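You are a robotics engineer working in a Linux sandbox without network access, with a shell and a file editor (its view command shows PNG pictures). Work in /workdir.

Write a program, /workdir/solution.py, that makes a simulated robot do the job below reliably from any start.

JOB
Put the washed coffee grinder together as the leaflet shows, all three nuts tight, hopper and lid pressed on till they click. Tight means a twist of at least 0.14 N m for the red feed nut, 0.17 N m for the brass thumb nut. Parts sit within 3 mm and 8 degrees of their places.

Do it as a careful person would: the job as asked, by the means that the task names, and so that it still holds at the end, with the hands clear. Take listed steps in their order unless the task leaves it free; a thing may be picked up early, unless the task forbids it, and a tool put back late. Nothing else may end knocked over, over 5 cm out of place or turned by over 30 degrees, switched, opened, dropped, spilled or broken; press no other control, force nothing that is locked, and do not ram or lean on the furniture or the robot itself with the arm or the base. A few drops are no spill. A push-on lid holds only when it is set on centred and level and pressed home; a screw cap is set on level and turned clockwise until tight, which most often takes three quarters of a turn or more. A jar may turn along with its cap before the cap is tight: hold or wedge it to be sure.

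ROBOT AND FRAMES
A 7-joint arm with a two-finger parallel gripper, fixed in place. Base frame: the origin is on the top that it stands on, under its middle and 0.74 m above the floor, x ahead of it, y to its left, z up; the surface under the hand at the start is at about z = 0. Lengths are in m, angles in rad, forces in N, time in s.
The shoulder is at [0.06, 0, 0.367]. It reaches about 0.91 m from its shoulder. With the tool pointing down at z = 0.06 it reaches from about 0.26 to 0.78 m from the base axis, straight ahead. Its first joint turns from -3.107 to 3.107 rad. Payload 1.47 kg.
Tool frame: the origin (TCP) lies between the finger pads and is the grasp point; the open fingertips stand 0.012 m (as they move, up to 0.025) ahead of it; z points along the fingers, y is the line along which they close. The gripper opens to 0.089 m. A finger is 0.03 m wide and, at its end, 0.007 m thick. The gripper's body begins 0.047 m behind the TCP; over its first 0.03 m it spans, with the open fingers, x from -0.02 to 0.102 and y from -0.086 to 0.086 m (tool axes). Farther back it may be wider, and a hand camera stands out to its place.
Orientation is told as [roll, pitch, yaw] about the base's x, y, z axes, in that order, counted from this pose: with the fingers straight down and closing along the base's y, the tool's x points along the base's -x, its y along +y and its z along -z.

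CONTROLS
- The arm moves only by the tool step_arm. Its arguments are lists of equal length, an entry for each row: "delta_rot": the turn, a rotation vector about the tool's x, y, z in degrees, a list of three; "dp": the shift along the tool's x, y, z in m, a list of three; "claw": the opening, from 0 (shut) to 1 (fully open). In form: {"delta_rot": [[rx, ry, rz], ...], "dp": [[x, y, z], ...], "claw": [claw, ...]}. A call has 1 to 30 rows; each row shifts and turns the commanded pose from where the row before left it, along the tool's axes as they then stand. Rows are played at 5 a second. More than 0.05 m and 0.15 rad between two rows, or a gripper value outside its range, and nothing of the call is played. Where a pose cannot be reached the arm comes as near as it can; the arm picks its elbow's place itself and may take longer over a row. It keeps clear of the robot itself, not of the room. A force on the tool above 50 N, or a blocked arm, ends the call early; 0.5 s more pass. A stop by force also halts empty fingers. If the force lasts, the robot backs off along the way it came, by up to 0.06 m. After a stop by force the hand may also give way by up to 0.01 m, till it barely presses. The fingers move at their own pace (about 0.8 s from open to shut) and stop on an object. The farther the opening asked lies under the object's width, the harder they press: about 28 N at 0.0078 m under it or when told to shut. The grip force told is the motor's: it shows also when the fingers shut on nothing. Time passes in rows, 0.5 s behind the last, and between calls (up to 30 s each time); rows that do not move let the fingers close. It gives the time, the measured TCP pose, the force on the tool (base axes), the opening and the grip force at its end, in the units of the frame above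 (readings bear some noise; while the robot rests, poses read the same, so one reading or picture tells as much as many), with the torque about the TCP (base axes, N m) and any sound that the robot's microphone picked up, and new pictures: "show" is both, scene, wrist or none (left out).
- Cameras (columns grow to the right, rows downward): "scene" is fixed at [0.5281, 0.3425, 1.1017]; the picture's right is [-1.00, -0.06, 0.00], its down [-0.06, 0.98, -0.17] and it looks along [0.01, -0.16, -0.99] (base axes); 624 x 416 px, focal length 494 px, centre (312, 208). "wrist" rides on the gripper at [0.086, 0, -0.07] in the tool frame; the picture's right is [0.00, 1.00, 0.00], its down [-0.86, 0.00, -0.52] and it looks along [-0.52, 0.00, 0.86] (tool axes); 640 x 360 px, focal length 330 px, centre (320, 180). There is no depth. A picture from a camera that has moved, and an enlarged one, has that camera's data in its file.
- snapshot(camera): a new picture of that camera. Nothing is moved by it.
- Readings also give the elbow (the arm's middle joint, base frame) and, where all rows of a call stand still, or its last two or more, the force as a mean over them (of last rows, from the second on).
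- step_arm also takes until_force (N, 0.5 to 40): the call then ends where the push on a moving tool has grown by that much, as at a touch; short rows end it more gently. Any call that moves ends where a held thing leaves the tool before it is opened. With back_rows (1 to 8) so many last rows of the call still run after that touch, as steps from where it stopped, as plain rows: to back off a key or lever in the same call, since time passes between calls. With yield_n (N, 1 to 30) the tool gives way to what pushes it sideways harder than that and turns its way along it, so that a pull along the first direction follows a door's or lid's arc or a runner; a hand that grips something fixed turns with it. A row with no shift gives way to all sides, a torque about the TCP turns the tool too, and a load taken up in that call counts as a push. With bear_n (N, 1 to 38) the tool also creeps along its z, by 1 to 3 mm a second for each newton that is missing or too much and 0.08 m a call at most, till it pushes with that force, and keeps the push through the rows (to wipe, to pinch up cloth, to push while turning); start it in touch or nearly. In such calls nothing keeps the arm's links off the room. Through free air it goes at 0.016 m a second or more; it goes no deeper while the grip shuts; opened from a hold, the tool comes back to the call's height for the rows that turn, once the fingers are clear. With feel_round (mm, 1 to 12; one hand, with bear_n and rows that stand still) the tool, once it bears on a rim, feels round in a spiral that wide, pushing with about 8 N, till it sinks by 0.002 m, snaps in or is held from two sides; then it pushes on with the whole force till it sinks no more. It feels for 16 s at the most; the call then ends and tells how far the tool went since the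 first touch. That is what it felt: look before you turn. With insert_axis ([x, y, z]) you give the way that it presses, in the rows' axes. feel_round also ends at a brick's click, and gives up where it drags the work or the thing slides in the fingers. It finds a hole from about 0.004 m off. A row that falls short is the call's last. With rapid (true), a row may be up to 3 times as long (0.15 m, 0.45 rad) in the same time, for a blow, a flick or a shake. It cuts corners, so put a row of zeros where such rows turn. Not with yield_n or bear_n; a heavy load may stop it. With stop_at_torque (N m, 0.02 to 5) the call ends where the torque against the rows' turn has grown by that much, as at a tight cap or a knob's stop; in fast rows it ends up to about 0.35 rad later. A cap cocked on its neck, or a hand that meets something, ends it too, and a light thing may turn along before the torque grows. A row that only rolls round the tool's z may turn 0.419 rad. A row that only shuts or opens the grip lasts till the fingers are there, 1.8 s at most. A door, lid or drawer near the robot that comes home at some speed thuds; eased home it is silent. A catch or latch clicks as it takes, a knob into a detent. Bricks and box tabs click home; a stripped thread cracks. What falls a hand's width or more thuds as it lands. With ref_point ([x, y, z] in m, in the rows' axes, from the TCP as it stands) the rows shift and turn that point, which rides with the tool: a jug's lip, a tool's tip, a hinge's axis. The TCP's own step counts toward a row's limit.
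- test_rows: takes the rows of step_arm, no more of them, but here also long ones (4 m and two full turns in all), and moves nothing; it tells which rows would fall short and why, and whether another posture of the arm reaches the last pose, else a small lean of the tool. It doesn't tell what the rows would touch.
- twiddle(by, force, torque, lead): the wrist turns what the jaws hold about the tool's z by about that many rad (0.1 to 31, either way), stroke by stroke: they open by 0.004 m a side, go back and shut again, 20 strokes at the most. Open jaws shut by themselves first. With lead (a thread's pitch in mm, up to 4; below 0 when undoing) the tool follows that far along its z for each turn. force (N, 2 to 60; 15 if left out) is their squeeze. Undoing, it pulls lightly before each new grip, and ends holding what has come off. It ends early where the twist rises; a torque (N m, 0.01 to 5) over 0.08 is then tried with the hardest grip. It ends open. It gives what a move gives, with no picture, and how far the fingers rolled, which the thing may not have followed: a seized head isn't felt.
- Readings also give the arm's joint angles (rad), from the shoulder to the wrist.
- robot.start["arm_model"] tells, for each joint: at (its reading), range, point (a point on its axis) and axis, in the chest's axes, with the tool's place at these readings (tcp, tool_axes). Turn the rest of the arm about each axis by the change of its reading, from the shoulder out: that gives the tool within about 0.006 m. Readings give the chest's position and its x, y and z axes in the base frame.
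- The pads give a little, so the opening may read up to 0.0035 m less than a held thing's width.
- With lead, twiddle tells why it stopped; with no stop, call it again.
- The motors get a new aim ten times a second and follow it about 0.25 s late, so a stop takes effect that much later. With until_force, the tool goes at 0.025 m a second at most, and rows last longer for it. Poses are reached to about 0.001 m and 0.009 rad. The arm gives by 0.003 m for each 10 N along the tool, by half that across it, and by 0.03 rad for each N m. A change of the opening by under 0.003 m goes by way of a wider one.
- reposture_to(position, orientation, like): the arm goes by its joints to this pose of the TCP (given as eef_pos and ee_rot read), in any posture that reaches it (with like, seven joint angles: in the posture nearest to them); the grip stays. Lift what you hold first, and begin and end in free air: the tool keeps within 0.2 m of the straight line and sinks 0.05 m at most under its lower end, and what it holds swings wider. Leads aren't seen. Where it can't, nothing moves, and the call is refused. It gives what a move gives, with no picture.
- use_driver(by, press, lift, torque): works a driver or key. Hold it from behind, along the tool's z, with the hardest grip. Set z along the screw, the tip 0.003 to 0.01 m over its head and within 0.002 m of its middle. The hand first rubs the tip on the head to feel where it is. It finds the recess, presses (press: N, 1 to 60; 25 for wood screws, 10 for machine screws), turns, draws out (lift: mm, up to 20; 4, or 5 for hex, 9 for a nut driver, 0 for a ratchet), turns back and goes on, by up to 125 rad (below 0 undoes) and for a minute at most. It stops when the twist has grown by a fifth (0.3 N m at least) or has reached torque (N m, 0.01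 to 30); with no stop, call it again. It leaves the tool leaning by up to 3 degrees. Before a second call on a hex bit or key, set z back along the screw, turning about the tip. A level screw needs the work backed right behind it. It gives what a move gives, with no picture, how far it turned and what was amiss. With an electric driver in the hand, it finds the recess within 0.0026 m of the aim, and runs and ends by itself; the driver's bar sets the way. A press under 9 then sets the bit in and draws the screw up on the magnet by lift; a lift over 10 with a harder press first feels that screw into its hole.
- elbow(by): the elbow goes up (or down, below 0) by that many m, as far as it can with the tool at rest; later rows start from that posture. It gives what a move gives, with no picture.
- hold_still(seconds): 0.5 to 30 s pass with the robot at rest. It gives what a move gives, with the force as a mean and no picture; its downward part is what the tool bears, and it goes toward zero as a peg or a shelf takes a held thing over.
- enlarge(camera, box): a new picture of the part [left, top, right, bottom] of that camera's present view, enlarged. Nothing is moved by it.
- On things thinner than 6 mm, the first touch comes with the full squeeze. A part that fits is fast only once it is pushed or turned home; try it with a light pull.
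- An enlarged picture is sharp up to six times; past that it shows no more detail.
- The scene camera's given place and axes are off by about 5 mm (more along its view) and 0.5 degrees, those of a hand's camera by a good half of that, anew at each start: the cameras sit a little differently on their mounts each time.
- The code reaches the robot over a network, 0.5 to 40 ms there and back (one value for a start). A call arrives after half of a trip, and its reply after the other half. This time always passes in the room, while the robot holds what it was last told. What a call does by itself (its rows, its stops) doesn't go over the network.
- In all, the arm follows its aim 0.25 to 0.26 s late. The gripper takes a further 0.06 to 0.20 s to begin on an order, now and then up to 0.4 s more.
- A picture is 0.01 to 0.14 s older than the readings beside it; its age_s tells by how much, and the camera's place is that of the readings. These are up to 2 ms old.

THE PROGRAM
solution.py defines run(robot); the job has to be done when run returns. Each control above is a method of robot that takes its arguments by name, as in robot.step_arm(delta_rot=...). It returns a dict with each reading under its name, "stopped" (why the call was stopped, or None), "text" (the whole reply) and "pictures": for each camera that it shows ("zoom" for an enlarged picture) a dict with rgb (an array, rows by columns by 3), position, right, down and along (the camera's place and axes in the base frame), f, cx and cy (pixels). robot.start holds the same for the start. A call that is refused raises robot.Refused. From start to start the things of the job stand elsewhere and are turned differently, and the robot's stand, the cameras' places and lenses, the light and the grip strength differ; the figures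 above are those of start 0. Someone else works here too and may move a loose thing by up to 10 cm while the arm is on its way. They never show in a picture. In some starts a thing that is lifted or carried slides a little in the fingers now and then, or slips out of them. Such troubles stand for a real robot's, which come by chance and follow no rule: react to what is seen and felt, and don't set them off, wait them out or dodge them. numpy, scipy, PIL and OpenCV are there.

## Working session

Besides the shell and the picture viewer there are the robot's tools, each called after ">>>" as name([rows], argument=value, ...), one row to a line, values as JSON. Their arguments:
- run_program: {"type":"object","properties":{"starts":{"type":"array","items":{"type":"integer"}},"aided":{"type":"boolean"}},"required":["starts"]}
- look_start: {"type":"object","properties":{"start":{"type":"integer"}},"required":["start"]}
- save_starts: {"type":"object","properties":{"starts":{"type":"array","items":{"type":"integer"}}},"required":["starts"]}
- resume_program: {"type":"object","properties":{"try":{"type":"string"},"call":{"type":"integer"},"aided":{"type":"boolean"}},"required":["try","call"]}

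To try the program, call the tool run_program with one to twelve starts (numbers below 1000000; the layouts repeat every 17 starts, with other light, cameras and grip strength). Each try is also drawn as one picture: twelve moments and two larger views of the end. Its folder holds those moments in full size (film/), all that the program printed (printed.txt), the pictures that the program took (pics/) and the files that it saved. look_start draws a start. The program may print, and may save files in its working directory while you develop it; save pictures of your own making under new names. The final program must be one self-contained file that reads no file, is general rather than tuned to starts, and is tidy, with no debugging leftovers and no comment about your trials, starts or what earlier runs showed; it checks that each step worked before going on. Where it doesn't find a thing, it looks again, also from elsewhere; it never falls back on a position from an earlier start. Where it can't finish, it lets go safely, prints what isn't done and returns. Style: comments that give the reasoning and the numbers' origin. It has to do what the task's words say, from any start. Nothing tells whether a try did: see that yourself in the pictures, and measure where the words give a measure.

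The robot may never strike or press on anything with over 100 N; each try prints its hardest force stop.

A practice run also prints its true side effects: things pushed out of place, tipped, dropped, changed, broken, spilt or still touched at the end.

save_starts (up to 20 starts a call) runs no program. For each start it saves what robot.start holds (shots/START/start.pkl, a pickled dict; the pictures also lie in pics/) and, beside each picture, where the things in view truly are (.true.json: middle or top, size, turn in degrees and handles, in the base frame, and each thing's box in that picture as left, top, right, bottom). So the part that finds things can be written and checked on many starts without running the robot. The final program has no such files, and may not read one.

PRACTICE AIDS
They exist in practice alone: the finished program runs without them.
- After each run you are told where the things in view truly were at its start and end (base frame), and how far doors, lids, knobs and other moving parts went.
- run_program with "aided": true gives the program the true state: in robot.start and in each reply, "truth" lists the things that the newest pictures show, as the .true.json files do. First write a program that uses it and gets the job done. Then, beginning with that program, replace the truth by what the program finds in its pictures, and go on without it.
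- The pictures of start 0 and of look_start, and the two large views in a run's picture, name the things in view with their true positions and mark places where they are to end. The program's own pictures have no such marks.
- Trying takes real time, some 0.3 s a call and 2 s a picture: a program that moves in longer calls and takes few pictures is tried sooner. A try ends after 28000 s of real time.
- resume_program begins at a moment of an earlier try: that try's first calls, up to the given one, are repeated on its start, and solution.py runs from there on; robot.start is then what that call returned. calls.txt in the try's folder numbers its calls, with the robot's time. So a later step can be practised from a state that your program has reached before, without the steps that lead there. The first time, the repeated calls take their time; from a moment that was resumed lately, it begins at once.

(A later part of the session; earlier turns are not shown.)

>>> run_program(starts=[242,243,244,245,246,247,248,249])

```text
start 242: the program ran to its end; ended at 1326 s after 772 calls; force stops 0; side effects: none; picture: runs/046_start242/film.png
truly, at the start (base frame, m): grinder base middle [0.339, -0.092, 0.068], turned 104.0 degrees; grounds sweeper middle [0.396, -0.247, 0.01], turned 108.0 degrees; cone burr middle [0.577, -0.086, 0.009], turned 33.0 degrees; spacer sleeve middle [0.365, 0.077, 0.01], turned 135.0 degrees; spacer sleeve middle [0.179, -0.041, 0.01], turned -82.0 degrees; burr carrier middle [0.57, -0.229, 0.017], turned 129.0 degrees; ring burr middle [0.469, -0.329, 0.011], turned 149.0 degrees; throat plate middle [0.638, -0.385, 0.011], turned 24.0 degrees; orange scale ring middle [0.532, 0.025, 0.007], turned 41.0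 degrees; grounds chute middle [0.249, 0.198, 0.016], turned -27.0 degrees; red feed nut middle [0.662, -0.224, 0.01], turned 174.0 degrees; brass thumb nut middle [0.157, 0.286, 0.008], turned -55.0 degrees; brass thumb nut middle [0.332, 0.197, 0.008], turned -137.0 degrees; bean hopper middle [0.417, 0.152, 0.034], turned -173.0 degrees; grinder lid middle [0.292, 0.134, 0.013], turned 80.0 degrees; leaflet middle [0.383, -0.501, 0.133], turned 132.0 degrees
truly, at the end (base frame, m): grinder base middle [0.338, -0.093, 0.068], turned 104.0 degrees; spacer sleeve middle [0.322, -0.035, 0.08], turned 104.0 degrees; burr carrier middle [0.337, -0.093, 0.099], turned 104.0 degrees; throat plate middle [0.337, -0.093, 0.127], turned 104.0 degrees; orange scale ring middle [0.337, -0.093, 0.129], turned 26.0 degrees; grounds chute middle [0.402, -0.077, 0.054], turned 104.0 degrees; brass thumb nut middle [0.323, -0.035, 0.13], turned 176.0 degrees; brass thumb nut middle [0.351, -0.151, 0.13], turned 110.0 degrees; bean hopper middle [0.337, -0.093, 0.162], turned 142.0 degrees; grinder lid middle [0.337, -0.093, 0.203], turned 35.0 degrees
grounds chute: the fingers did not close on it
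grounds chute: the hand does not come to rest over its place
fitted: grounds chute
fitted: grounds sweeper
fitted: cone burr
fitted: red feed nut
fitted: spacer sleeve
fitted: spacer sleeve
fitted: burr carrier
fitted: ring burr
fitted: throat plate
fitted: brass thumb nut
fitted: brass thumb nut
fitted: orange scale ring
fitted: bean hopper
fitted: grinder lid
the grinder is assembled

start 243: the program ran to its end; ended at 1274 s after 732 calls; force stops 0; side effects: none; picture: runs/046_start243/film.png
truly, at the start (base frame, m): grinder base middle [0.403, -0.266, 0.068], turned 137.0 degrees; grounds sweeper middle [0.716, -0.311, 0.01], turned 154.0 degrees; cone burr middle [0.487, -0.201, 0.009], turned 85.0 degrees; spacer sleeve middle [0.459, 0.056, 0.01], turned -123.0 degrees; spacer sleeve middle [0.511, -0.248, 0.01], turned 105.0 degrees; burr carrier middle [0.62, -0.2, 0.017], turned 157.0 degrees; ring burr middle [0.673, -0.461, 0.011], turned 169.0 degrees; throat plate middle [0.58, -0.374, 0.011], turned -59.0 degrees; orange scale ring middle [0.357, -0.012, 0.007], turned -11.0 degrees; grounds chute middle [0.276, -0.169, 0.016], turned -138.0 degrees; red feed nut middle [0.804, -0.324, 0.01], turned -39.0 degrees; brass thumb nut middle [0.442, -0.115, 0.008], turned -54.0 degrees; brass thumb nut middle [0.187, 0.159, 0.008], turned -65.0 degrees; bean hopper middle [0.572, -0.051, 0.034], turned 44.0 degrees; grinder lid middle [0.284, 0.144, 0.013], turned 11.0 degrees; leaflet middle [0.456, -0.582, 0.133], turned 134.0 degrees
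truly, at the end (base frame, m): grinder base middle [0.403, -0.266, 0.068], turned 137.0 degrees; spacer sleeve middle [0.358, -0.227, 0.08], turned 179.0 degrees; spacer sleeve middle [0.446, -0.308, 0.08], turned 48.0 degrees; burr carrier middle [0.402, -0.267, 0.099], turned 137.0 degrees; ring burr middle [0.403, -0.267, 0.105], turned 137.0 degrees; throat plate middle [0.402, -0.267, 0.127], turned -43.0 degrees; orange scale ring middle [0.402, -0.267, 0.129], turned -53.0 degrees; grounds chute middle [0.448, -0.218, 0.054], turned 137.0 degrees; brass thumb nut middle [0.447, -0.308, 0.13], turned -102.0 degrees; brass thumb nut middle [0.358, -0.227, 0.13], turned -128.0 degrees; bean hopper middle [0.402, -0.267, 0.162], turned 2.0 degrees; grinder lid middle [0.402, -0.267, 0.202], turned -61.0 degrees
fitted: grounds chute
fitted: grounds sweeper
fitted: cone burr
fitted: red feed nut
fitted: spacer sleeve
fitted: spacer sleeve
fitted: burr carrier
fitted: ring burr
fitted: throat plate
fitted: brass thumb nut
fitted: brass thumb nut
fitted: orange scale ring
fitted: bean hopper
fitted: grinder lid
the grinder is assembled

start 244: the program ran to its end; ended at 1323 s after 756 calls; force stops 0; side effects: none; picture: runs/046_start244/film.png
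truly, at the start (base frame, m): grinder base middle [0.147, -0.396, 0.068], turned 88.0 degrees; grounds sweeper middle [0.343, -0.48, 0.01], turned 78.0 degrees; cone burr middle [0.067, -0.519, 0.009], turned 143.0 degrees; spacer sleeve middle [0.107, -0.222, 0.01], turned 171.0 degrees; spacer sleeve middle [0.242, -0.487, 0.01], turned 36.0 degrees; burr carrier middle [0.243, -0.743, 0.017], turned 99.0 degrees; ring burr middle [0.284, -0.603, 0.011], turned 66.0 degrees; throat plate middle [0.142, -0.76, 0.011], turned -105.0 degrees; orange scale ring middle [0.025, -0.367, 0.007], turned -158.0 degrees; grounds chute middle [0.35, -0.357, 0.016], turned -107.0 degrees; red feed nut middle [0.343, -0.746, 0.01], turned 14.0 degrees; brass thumb nut middle [0.373, -0.248, 0.008], turned -124.0 degrees; brass thumb nut middle [0.258, 0.052, 0.008], turned 159.0 degrees; bean hopper middle [0.33, -0.031, 0.034], turned 42.0 degrees; grinder lid middle [0.18, -0.228, 0.013], turned -51.0 degrees
truly, at the end (base frame, m): grinder base middle [0.147, -0.396, 0.068], turned 88.0 degrees; spacer sleeve middle [0.148, -0.336, 0.08], turned -175.0 degrees; burr carrier middle [0.145, -0.395, 0.099], turned 88.0 degrees; ring burr middle [0.145, -0.396, 0.105], turned 88.0 degrees; throat plate middle [0.145, -0.396, 0.127], turned -92.0 degrees; orange scale ring middle [0.146, -0.395, 0.129], turned -39.0 degrees; grounds chute middle [0.212, -0.399, 0.054], turned 88.0 degrees; brass thumb nut middle [0.143, -0.456, 0.13], turned 170.0 degrees; brass thumb nut middle [0.148, -0.336, 0.13], turned 32.0 degrees; bean hopper middle [0.145, -0.396, 0.162], turned -35.0 degrees; grinder lid middle [0.145, -0.396, 0.202], turned -71.0 degrees; leaflet middle [-0.136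, -0.608, 0.133], turned 90.0 degrees
grounds chute: the fingers did not close on it
fitted: grounds chute
fitted: grounds sweeper
fitted: cone burr
fitted: red feed nut
fitted: spacer sleeve
fitted: spacer sleeve
fitted: burr carrier
fitted: ring burr
fitted: throat plate
fitted: brass thumb nut
fitted: brass thumb nut
fitted: orange scale ring
fitted: bean hopper
fitted: grinder lid
the grinder is assembled

start 245: the program ran to its end; ended at 1233 s after 690 calls; force stops 0; side effects: none; picture: runs/046_start245/film.png
truly, at the start (base frame, m): grinder base middle [0.348, -0.339, 0.068], turned 134.0 degrees; grounds sweeper middle [0.387, -0.222, 0.01], turned -1.0 degrees; cone burr middle [0.601, -0.542, 0.009], turned -149.0 degrees; spacer sleeve middle [0.24, -0.151, 0.01], turned 112.0 degrees; spacer sleeve middle [0.235, 0.06, 0.01], turned 4.0 degrees; burr carrier middle [0.589, -0.376, 0.017], turned -59.0 degrees; ring burr middle [0.582, -0.626, 0.011], turned -24.0 degrees; throat plate middle [0.466, -0.511, 0.011], turned 130.0 degrees; orange scale ring middle [0.465, -0.171, 0.007], turned 14.0 degrees; grounds chute middle [0.084, -0.22, 0.016], turned 114.0 degrees; red feed nut middle [0.454, -0.262, 0.01], turned -89.0 degrees; brass thumb nut middle [0.394, -0.131, 0.008], turned 79.0 degrees; brass thumb nut middle [0.324, -0.102, 0.008], turned -142.0 degrees; bean hopper middle [0.258, -0.461, 0.034], turned -153.0 degrees; grinder lid middle [0.192, -0.277, 0.013], turned 157.0 degrees
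truly, at the end (base frame, m): grinder base middle [0.348, -0.339, 0.068], turned 134.0 degrees; burr carrier middle [0.346, -0.34, 0.099], turned -46.0 degrees; throat plate middle [0.347, -0.341, 0.127], turned 134.0 degrees; orange scale ring middle [0.347, -0.341, 0.129], turned -3.0 degrees; grounds chute middle [0.395, -0.294, 0.054], turned 134.0 degrees; brass thumb nut middle [0.388, -0.383, 0.13], turned 29.0 degrees; brass thumb nut middle [0.305, -0.297, 0.13], turned 170.0 degrees; bean hopper middle [0.347, -0.341, 0.162], turned -139.0 degrees; grinder lid middle [0.347, -0.341, 0.202], turned 169.0 degrees
fitted: grounds chute
fitted: grounds sweeper
cone burr: it has slipped out of the fingers
cone burr: it has slipped out of the fingers
fitted: cone burr
fitted: red feed nut
fitted: spacer sleeve
fitted: spacer sleeve
fitted: burr carrier
fitted: ring burr
fitted: throat plate
fitted: brass thumb nut
fitted: brass thumb nut
fitted: orange scale ring
fitted: bean hopper
fitted: grinder lid
the grinder is assembled

start 246: the program ran to its end; ended at 1232 s after 684 calls; force stops 0; side effects: none; picture: runs/046_start246/film.png
truly, at the start (base frame, m): grinder base middle [0.399, -0.184, 0.068], turned 103.0 degrees; grounds sweeper middle [0.744, -0.197, 0.01], turned -47.0 degrees; cone burr middle [0.518, -0.4, 0.009], turned 155.0 degrees; spacer sleeve middle [0.304, 0.184, 0.01], turned -50.0 degrees; spacer sleeve middle [0.245, -0.053, 0.01], turned -43.0 degrees; burr carrier middle [0.625, -0.132, 0.017], turned -150.0 degrees; ring burr middle [0.812, -0.272, 0.011], turned 178.0 degrees; throat plate middle [0.574, -0.321, 0.011], turned -42.0 degrees; orange scale ring middle [0.352, 0.082, 0.007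], turned 29.0 degrees; grounds chute middle [0.335, -0.006, 0.016], turned -105.0 degrees; red feed nut middle [0.673, -0.225, 0.01], turned -165.0 degrees; brass thumb nut middle [0.17, 0.281, 0.008], turned -37.0 degrees; brass thumb nut middle [0.548, -0.049, 0.008], turned 177.0 degrees; bean hopper middle [0.263, 0.147, 0.034], turned 38.0 degrees; grinder lid middle [0.463, 0.004, 0.013], turned 178.0 degrees
truly, at the end (base frame, m): grinder base middle [0.399, -0.184, 0.068], turned 103.0 degrees; spacer sleeve middle [0.384, -0.126, 0.08], turned -97.0 degrees; burr carrier middle [0.398, -0.185, 0.099], turned 103.0 degrees; throat plate middle [0.397, -0.184, 0.127], turned -77.0 degrees; orange scale ring middle [0.398, -0.184, 0.129], turned -18.0 degrees; grounds chute middle [0.463, -0.169, 0.054], turned 103.0 degrees; brass thumb nut middle [0.384, -0.126, 0.13], turned 119.0 degrees; bean hopper middle [0.397, -0.184, 0.162], turned -24.0 degrees; grinder lid middle [0.397, -0.184, 0.202], turned 146.0 degrees
fitted: grounds chute
fitted: grounds sweeper
fitted: cone burr
fitted: red feed nut
fitted: spacer sleeve
fitted: spacer sleeve
fitted: burr carrier
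fitted: ring burr
fitted: throat plate
fitted: brass thumb nut
fitted: brass thumb nut
fitted: orange scale ring
fitted: bean hopper
fitted: grinder lid
the grinder is assembled

start 247: the program ran to its end; ended at 1301 s after 727 calls; force stops 0; side effects: none; picture: runs/046_start247/film.png
truly, at the start (base frame, m): grinder base middle [0.361, -0.127, 0.068], turned -71.0 degrees; grounds sweeper middle [0.743, -0.179, 0.01], turned -76.0 degrees; cone burr middle [0.601, -0.38, 0.009], turned 44.0 degrees; spacer sleeve middle [0.574, -0.024, 0.01], turned 91.0 degrees; spacer sleeve middle [0.311, 0.237, 0.01], turned 179.0 degrees; burr carrier middle [0.56, -0.111, 0.017], turned -55.0 degrees; ring burr middle [0.76, -0.33, 0.011], turned -5.0 degrees; throat plate middle [0.491, -0.258, 0.011], turned -122.0 degrees; orange scale ring middle [0.233, 0.109, 0.007], turned 116.0 degrees; grounds chute middle [0.279, 0.196, 0.016], turned -133.0 degrees; red feed nut middle [0.711, -0.094, 0.01], turned 13.0 degrees; brass thumb nut middle [0.302, 0.31, 0.008], turned 63.0 degrees; brass thumb nut middle [0.408, 0.187, 0.008], turned -72.0 degrees; bean hopper middle [0.452, 0.003, 0.034], turned -127.0 degrees; grinder lid middle [0.372, 0.088, 0.013], turned 110.0 degrees; leaflet middle [0.406, -0.516, 0.133], turned 134.0 degrees
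truly, at the end (base frame, m): grinder base middle [0.361, -0.127, 0.068], turned -71.0 degrees; spacer sleeve middle [0.343, -0.069, 0.08], turned 79.0 degrees; spacer sleeve middle [0.382, -0.183, 0.08], turned 109.0 degrees; burr carrier middle [0.362, -0.126, 0.099], turned -71.0 degrees; ring burr middle [0.362, -0.125, 0.105], turned 109.0 degrees; throat plate middle [0.362, -0.127, 0.127], turned -71.0 degrees; orange scale ring middle [0.362, -0.127, 0.129], turned 60.0 degrees; grounds chute middle [0.299, -0.148, 0.054], turned -71.0 degrees; brass thumb nut middle [0.382, -0.183, 0.13], turned -75.0 degrees; brass thumb nut middle [0.343, -0.07, 0.13], turned 167.0 degrees; bean hopper middle [0.362, -0.127, 0.162], turned -154.0 degrees; grinder lid middle [0.362, -0.127, 0.202], turned 70.0 degrees; leaflet middle [0.406, -0.516, 0.133], turned 134.0 degrees
fitted: grounds chute
fitted: grounds sweeper
fitted: cone burr
fitted: red feed nut
fitted: spacer sleeve
fitted: spacer sleeve
fitted: burr carrier
fitted: ring burr
fitted: throat plate
fitted: brass thumb nut
fitted: brass thumb nut
fitted: orange scale ring
fitted: bean hopper
fitted: grinder lid
the grinder is assembled

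start 248: the program ran to its end; ended at 1340 s after 735 calls; force stops 0; side effects: none; picture: runs/046_start248/film.png
truly, at the start (base frame, m): grinder base middle [0.333, -0.26, 0.068], turned -115.0 degrees; grounds sweeper middle [0.677, -0.317, 0.01], turned -155.0 degrees; cone burr middle [0.641, -0.238, 0.009], turned -10.0 degrees; spacer sleeve middle [0.207, -0.202, 0.01], turned -14.0 degrees; spacer sleeve middle [0.57, -0.164, 0.01], turned 137.0 degrees; burr carrier middle [0.552, -0.333, 0.017], turned 126.0 degrees; ring burr middle [0.723, -0.504, 0.011], turned -65.0 degrees; throat plate middle [0.475, -0.399, 0.011], turned 123.0 degrees; orange scale ring middle [0.439, -0.101, 0.007], turned -154.0 degrees; grounds chute middle [0.264, 0.052, 0.016], turned 49.0 degrees; red feed nut middle [0.563, -0.567, 0.01], turned -93.0 degrees; brass thumb nut middle [0.206, -0.127, 0.008], turned -104.0 degrees; brass thumb nut middle [0.272, -0.121, 0.008], turned 131.0 degrees; bean hopper middle [0.306, -0.009, 0.034], turned 28.0 degrees; grinder lid middle [0.231, 0.13, 0.013], turned -59.0 degrees; leaflet middle [0.352, -0.614, 0.133], turned 138.0 degrees
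truly, at the end (base frame, m): grinder base middle [0.333, -0.26, 0.068], turned -115.0 degrees; burr carrier middle [0.334, -0.261, 0.099], turned 66.0 degrees; throat plate middle [0.334, -0.26, 0.127], turned 65.0 degrees; orange scale ring middle [0.334, -0.261, 0.129], turned 166.0 degrees; grounds chute middle [0.274, -0.232, 0.054], turned -115.0 degrees; brass thumb nut middle [0.309, -0.315, 0.13], turned 133.0 degrees; brass thumb nut middle [0.36, -0.206, 0.13], turned 11.0 degrees; bean hopper middle [0.334, -0.26, 0.162], turned -12.0 degrees; grinder lid middle [0.334, -0.26, 0.202], turned -126.0 degrees
fitted: grounds chute
fitted: grounds sweeper
fitted: cone burr
fitted: red feed nut
spacer sleeve: it has slipped out of the fingers
fitted: spacer sleeve
fitted: spacer sleeve
fitted: burr carrier
fitted: ring burr
fitted: throat plate
fitted: brass thumb nut
fitted: brass thumb nut
fitted: orange scale ring
fitted: bean hopper
fitted: grinder lid
the grinder is assembled

start 249: the program ran to its end; ended at 1548 s after 906 calls; force stops 0; side effects: none; picture: runs/046_start249/film.png
truly, at the start (base frame, m): grinder base middle [0.431, -0.307, 0.068], turned 151.0 degrees; grounds sweeper middle [0.813, -0.355, 0.01], turned 101.0 degrees; cone burr middle [0.487, -0.178, 0.009], turned -141.0 degrees; spacer sleeve middle [0.431, 0.035, 0.01], turned 21.0 degrees; spacer sleeve middle [0.36, -0.165, 0.01], turned -71.0 degrees; burr carrier middle [0.697, -0.463, 0.017], turned 102.0 degrees; ring burr middle [0.725, -0.271, 0.011], turned -67.0 degrees; throat plate middle [0.597, -0.209, 0.011], turned 56.0 degrees; orange scale ring middle [0.263, -0.193, 0.007], turned 5.0 degrees; grounds chute middle [0.182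, -0.084, 0.016], turned 84.0 degrees; red feed nut middle [0.524, -0.437, 0.01], turned -160.0 degrees; brass thumb nut middle [0.439, -0.053, 0.008], turned 111.0 degrees; brass thumb nut middle [0.311, 0.15, 0.008], turned -24.0 degrees; bean hopper middle [0.363, -0.029, 0.034], turned 29.0 degrees; grinder lid middle [0.326, 0.056, 0.013], turned 28.0 degrees
truly, at the end (base frame, m): grinder base middle [0.431, -0.307, 0.068], turned 151.0 degrees; burr carrier middle [0.43, -0.309, 0.099], turned 151.0 degrees; throat plate middle [0.43, -0.308, 0.127], turned -29.0 degrees; orange scale ring middle [0.43, -0.309, 0.129], turned 4.0 degrees; grounds chute middle [0.463, -0.251, 0.054], turned 151.0 degrees; brass thumb nut middle [0.483, -0.338, 0.13], turned 74.0 degrees; brass thumb nut middle [0.378, -0.279, 0.13], turned -105.0 degrees; bean hopper middle [0.43, -0.308, 0.162], turned 120.0 degrees; grinder lid middle [0.43, -0.308, 0.202], turned -32.0 degrees
fitted: grounds chute
fitted: grounds sweeper
fitted: cone burr
fitted: red feed nut
fitted: spacer sleeve
fitted: spacer sleeve
fitted: burr carrier
fitted: ring burr
fitted: throat plate
fitted: brass thumb nut
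fitted: brass thumb nut
fitted: orange scale ring
bean hopper: it has slipped out of the fingers
bean hopper: it is not to be seen on its seat
bean hopper: it has slipped out of the fingers
bean hopper: it is not to be seen on its seat
fitted: bean hopper
fitted: grinder lid
the grinder is assembled
```

View /workdir/runs/046_start246/film.png

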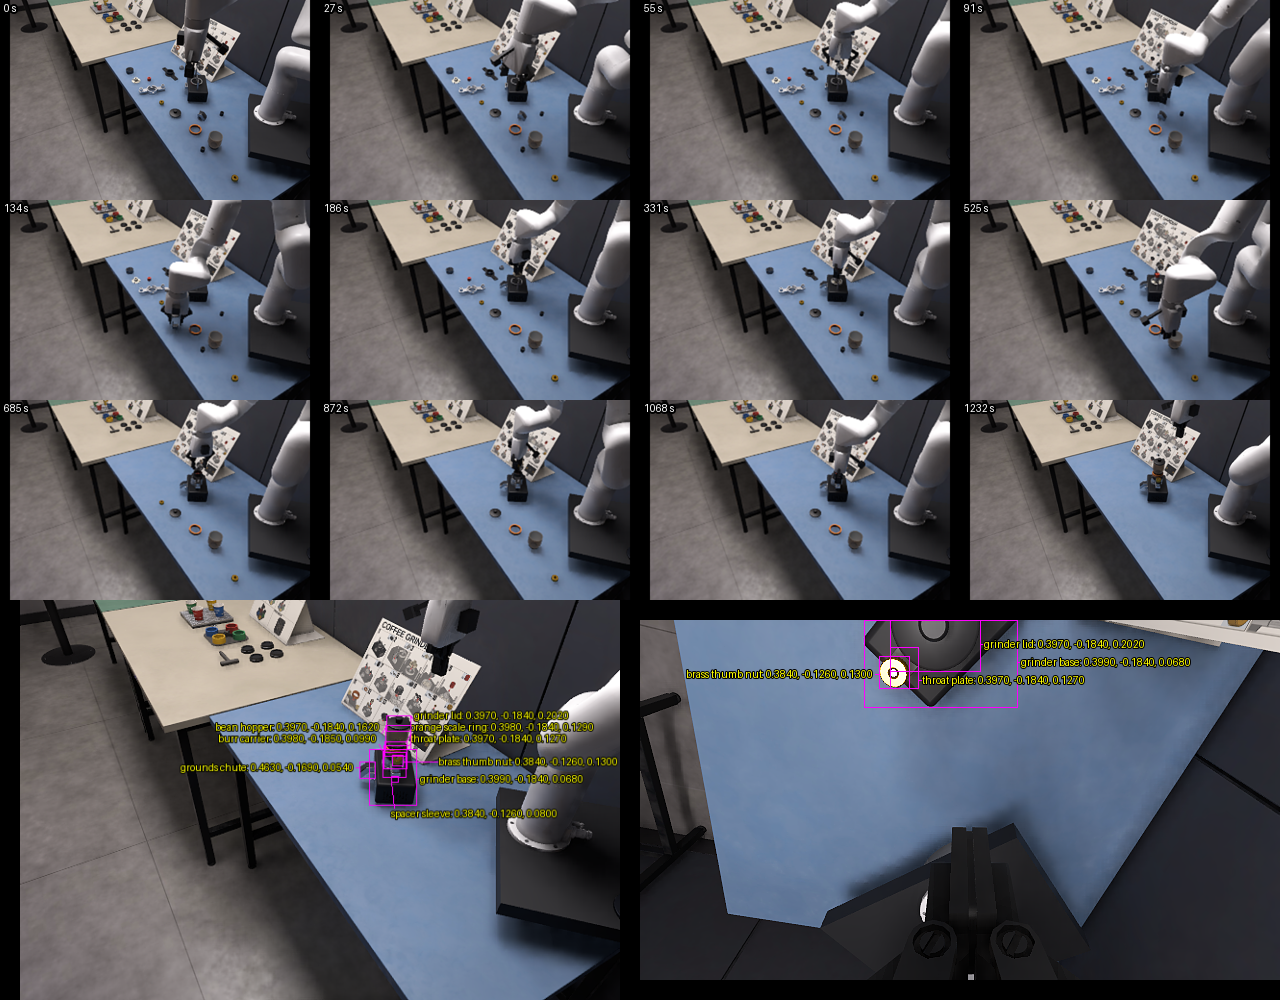

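View /workdir/runs/046_start249/film.png

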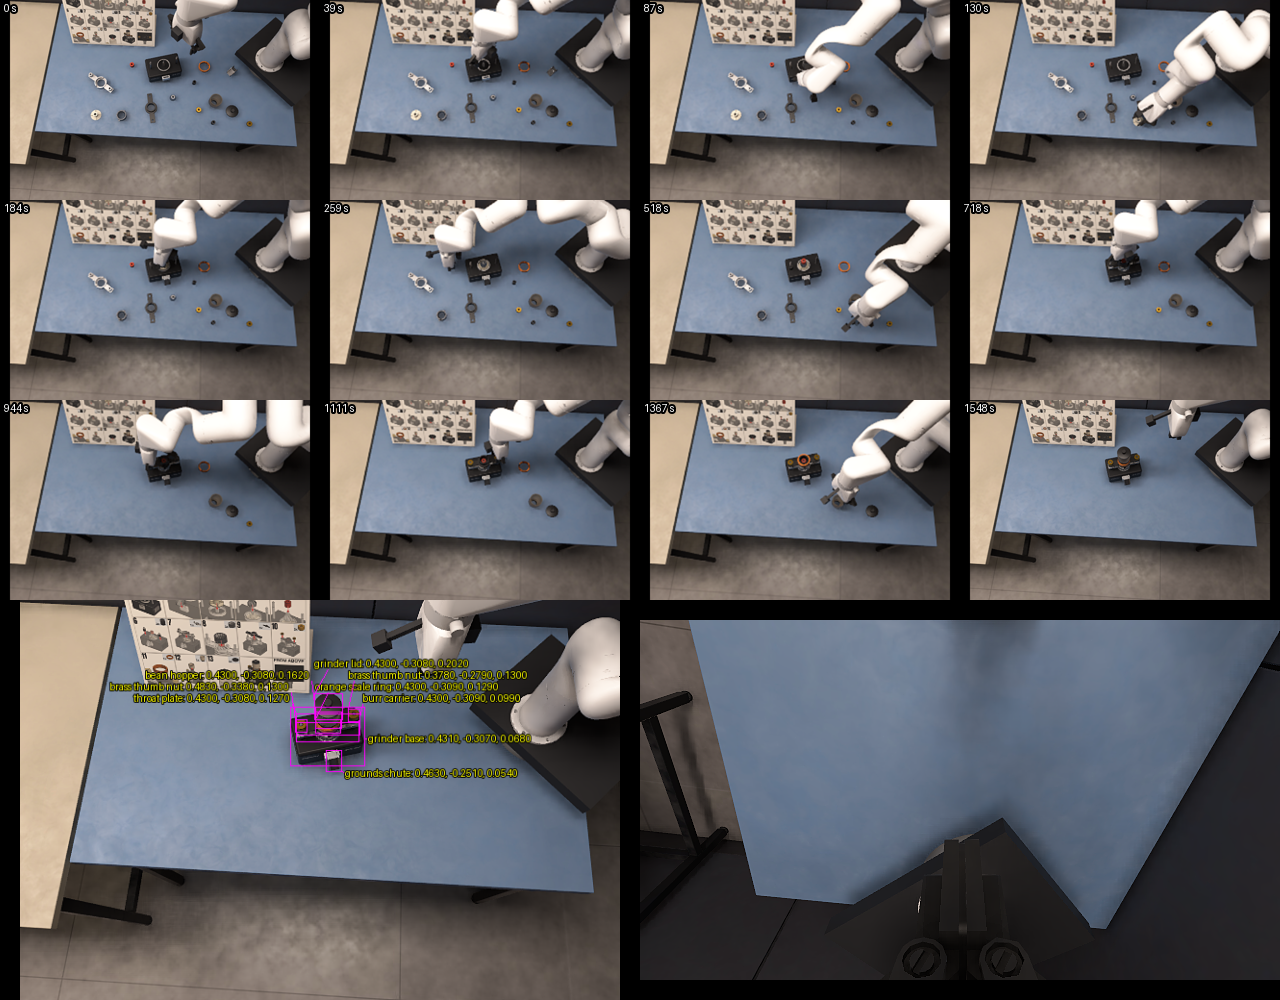

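```bash
cd /workdir; md5sum solution.py runs/04[56]_start*/solution.py | awk '{print $1}' | sort | uniq -c; cat runs/04[56]_start*/printed.txt | grep -v "^fitted" | sed 's/^[^:]*: //' | sort | uniq -c; grep -l "slipped" runs/04[56]_start*/printed.txt; ls runs/046_start246/pics | grep png | tail -14
```

```text
     18 5db1400062f9eafcfee39402a6fe7b4f
      8 it has slipped out of the fingers
      2 it is not to be seen on its seat
      1 it sits 2 mm too high
      1 it sticks 21 mm short of its place
      1 it sticks 9 mm short of its place
      4 the fingers did not close on it
      1 the fingers met something on the way down
     17 the grinder is assembled
      1 the hand does not come to rest over its place
runs/045_start236/printed.txt
runs/045_start240/printed.txt
runs/046_start245/printed.txt
runs/046_start248/printed.txt
runs/046_start249/printed.txt
646_zoom.png
653_zoom.png
657_wrist.png
659_zoom.png
669_zoom.png
673_wrist.png
676_zoom.png
684_zoom.png
688_wrist.png
690_zoom.png
701_zoom.png
705_wrist.png
708_zoom.png
716_zoom.png
```

```bash
cd /workdir; python3 - <<'E'
from PIL import Image
d='runs/046_start246/pics/'
fs=['688_wrist.png','705_wrist.png','708_zoom.png','716_zoom.png']
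M=Image.new('RGB',(1280,720))
for i,f in enumerate(fs):
    im=Image.open(d+f).convert('RGB'); im.thumbnail((640,360)); M.paste(im,(640*(i%2),360*(i//2)))
M.save('/tmp/m246.png')
E
```

```text
(no output)
```

View /tmp/m246.png

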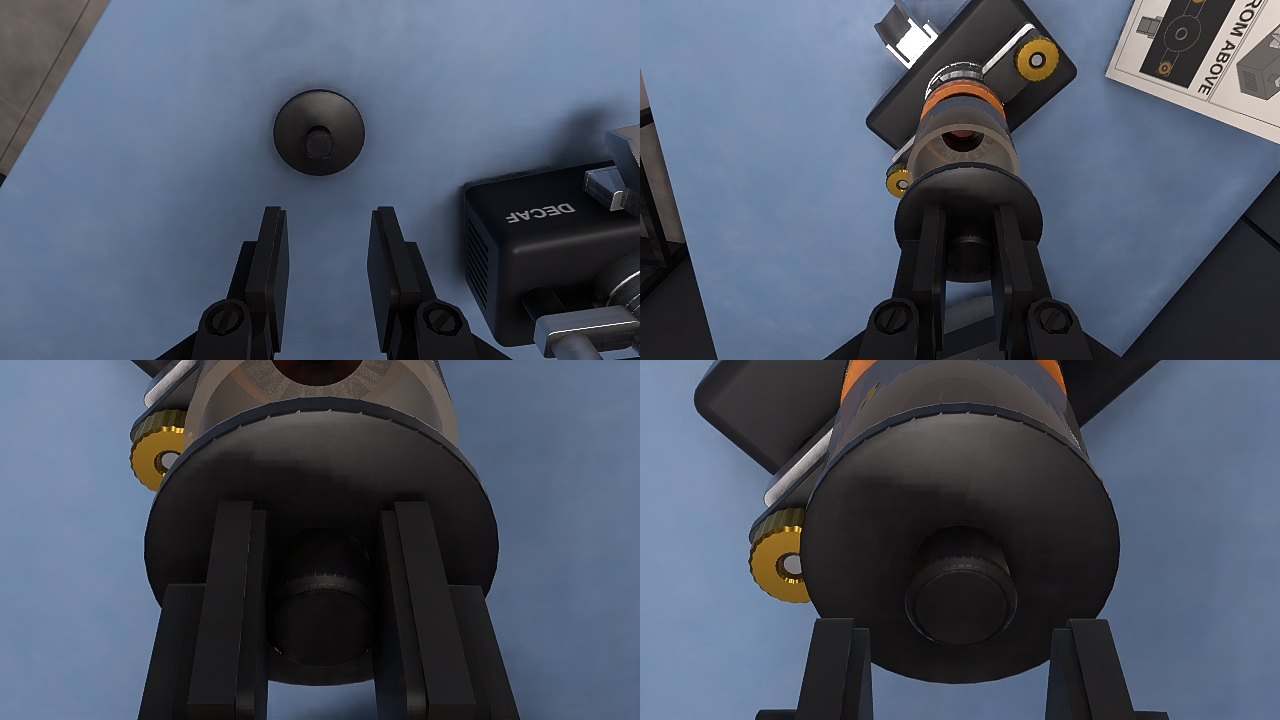

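```bash
cd /workdir; grep -n "^import\|^from" solution.py; grep -n -i "open(\|\.save\|imwrite\|pickle\|json\|truth\|debug\|todo\|time\.sleep" solution.py; grep -n -i -w "trial\|trials\|practice\|earlier\|starts\|layout\|layouts\|aided\|tries" solution.py; sed -n 1,32p solution.py; md5sum solution.py
```

```text
2:import contextlib
3:import itertools
5:import cv2
6:import numpy as np
7:from scipy.spatial.transform import Rotation
"""Assembles the coffee grinder in the order of its leaflet."""
import contextlib
import itertools

import cv2
import numpy as np
from scipy.spatial.transform import Rotation

MM = 1e-3
QUARTER, HALF, WHOLE = np.pi / 2, np.pi, 2 * np.pi
UP = np.array([0.0, 0.0, 1.0])
CHANCE = np.random.default_rng()


class Trouble(Exception):
    """A step did not work; the message says what was seen or felt."""


class Slipped(Trouble):
    """The part has left the fingers."""


class Refusal(Trouble):
    """The robot would not do as asked, and nothing has moved."""


# ------------------------------------------------------------------ poses

def rot(vector):
    angle = norm(vector)
    x, y, z = np.asarray(vector) / max(angle, 1e-12)
    K = np.array([[0, -z, y], [z, 0, -x], [-y, x, 0]])
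5db1400062f9eafcfee39402a6fe7b4f  solution.py
```

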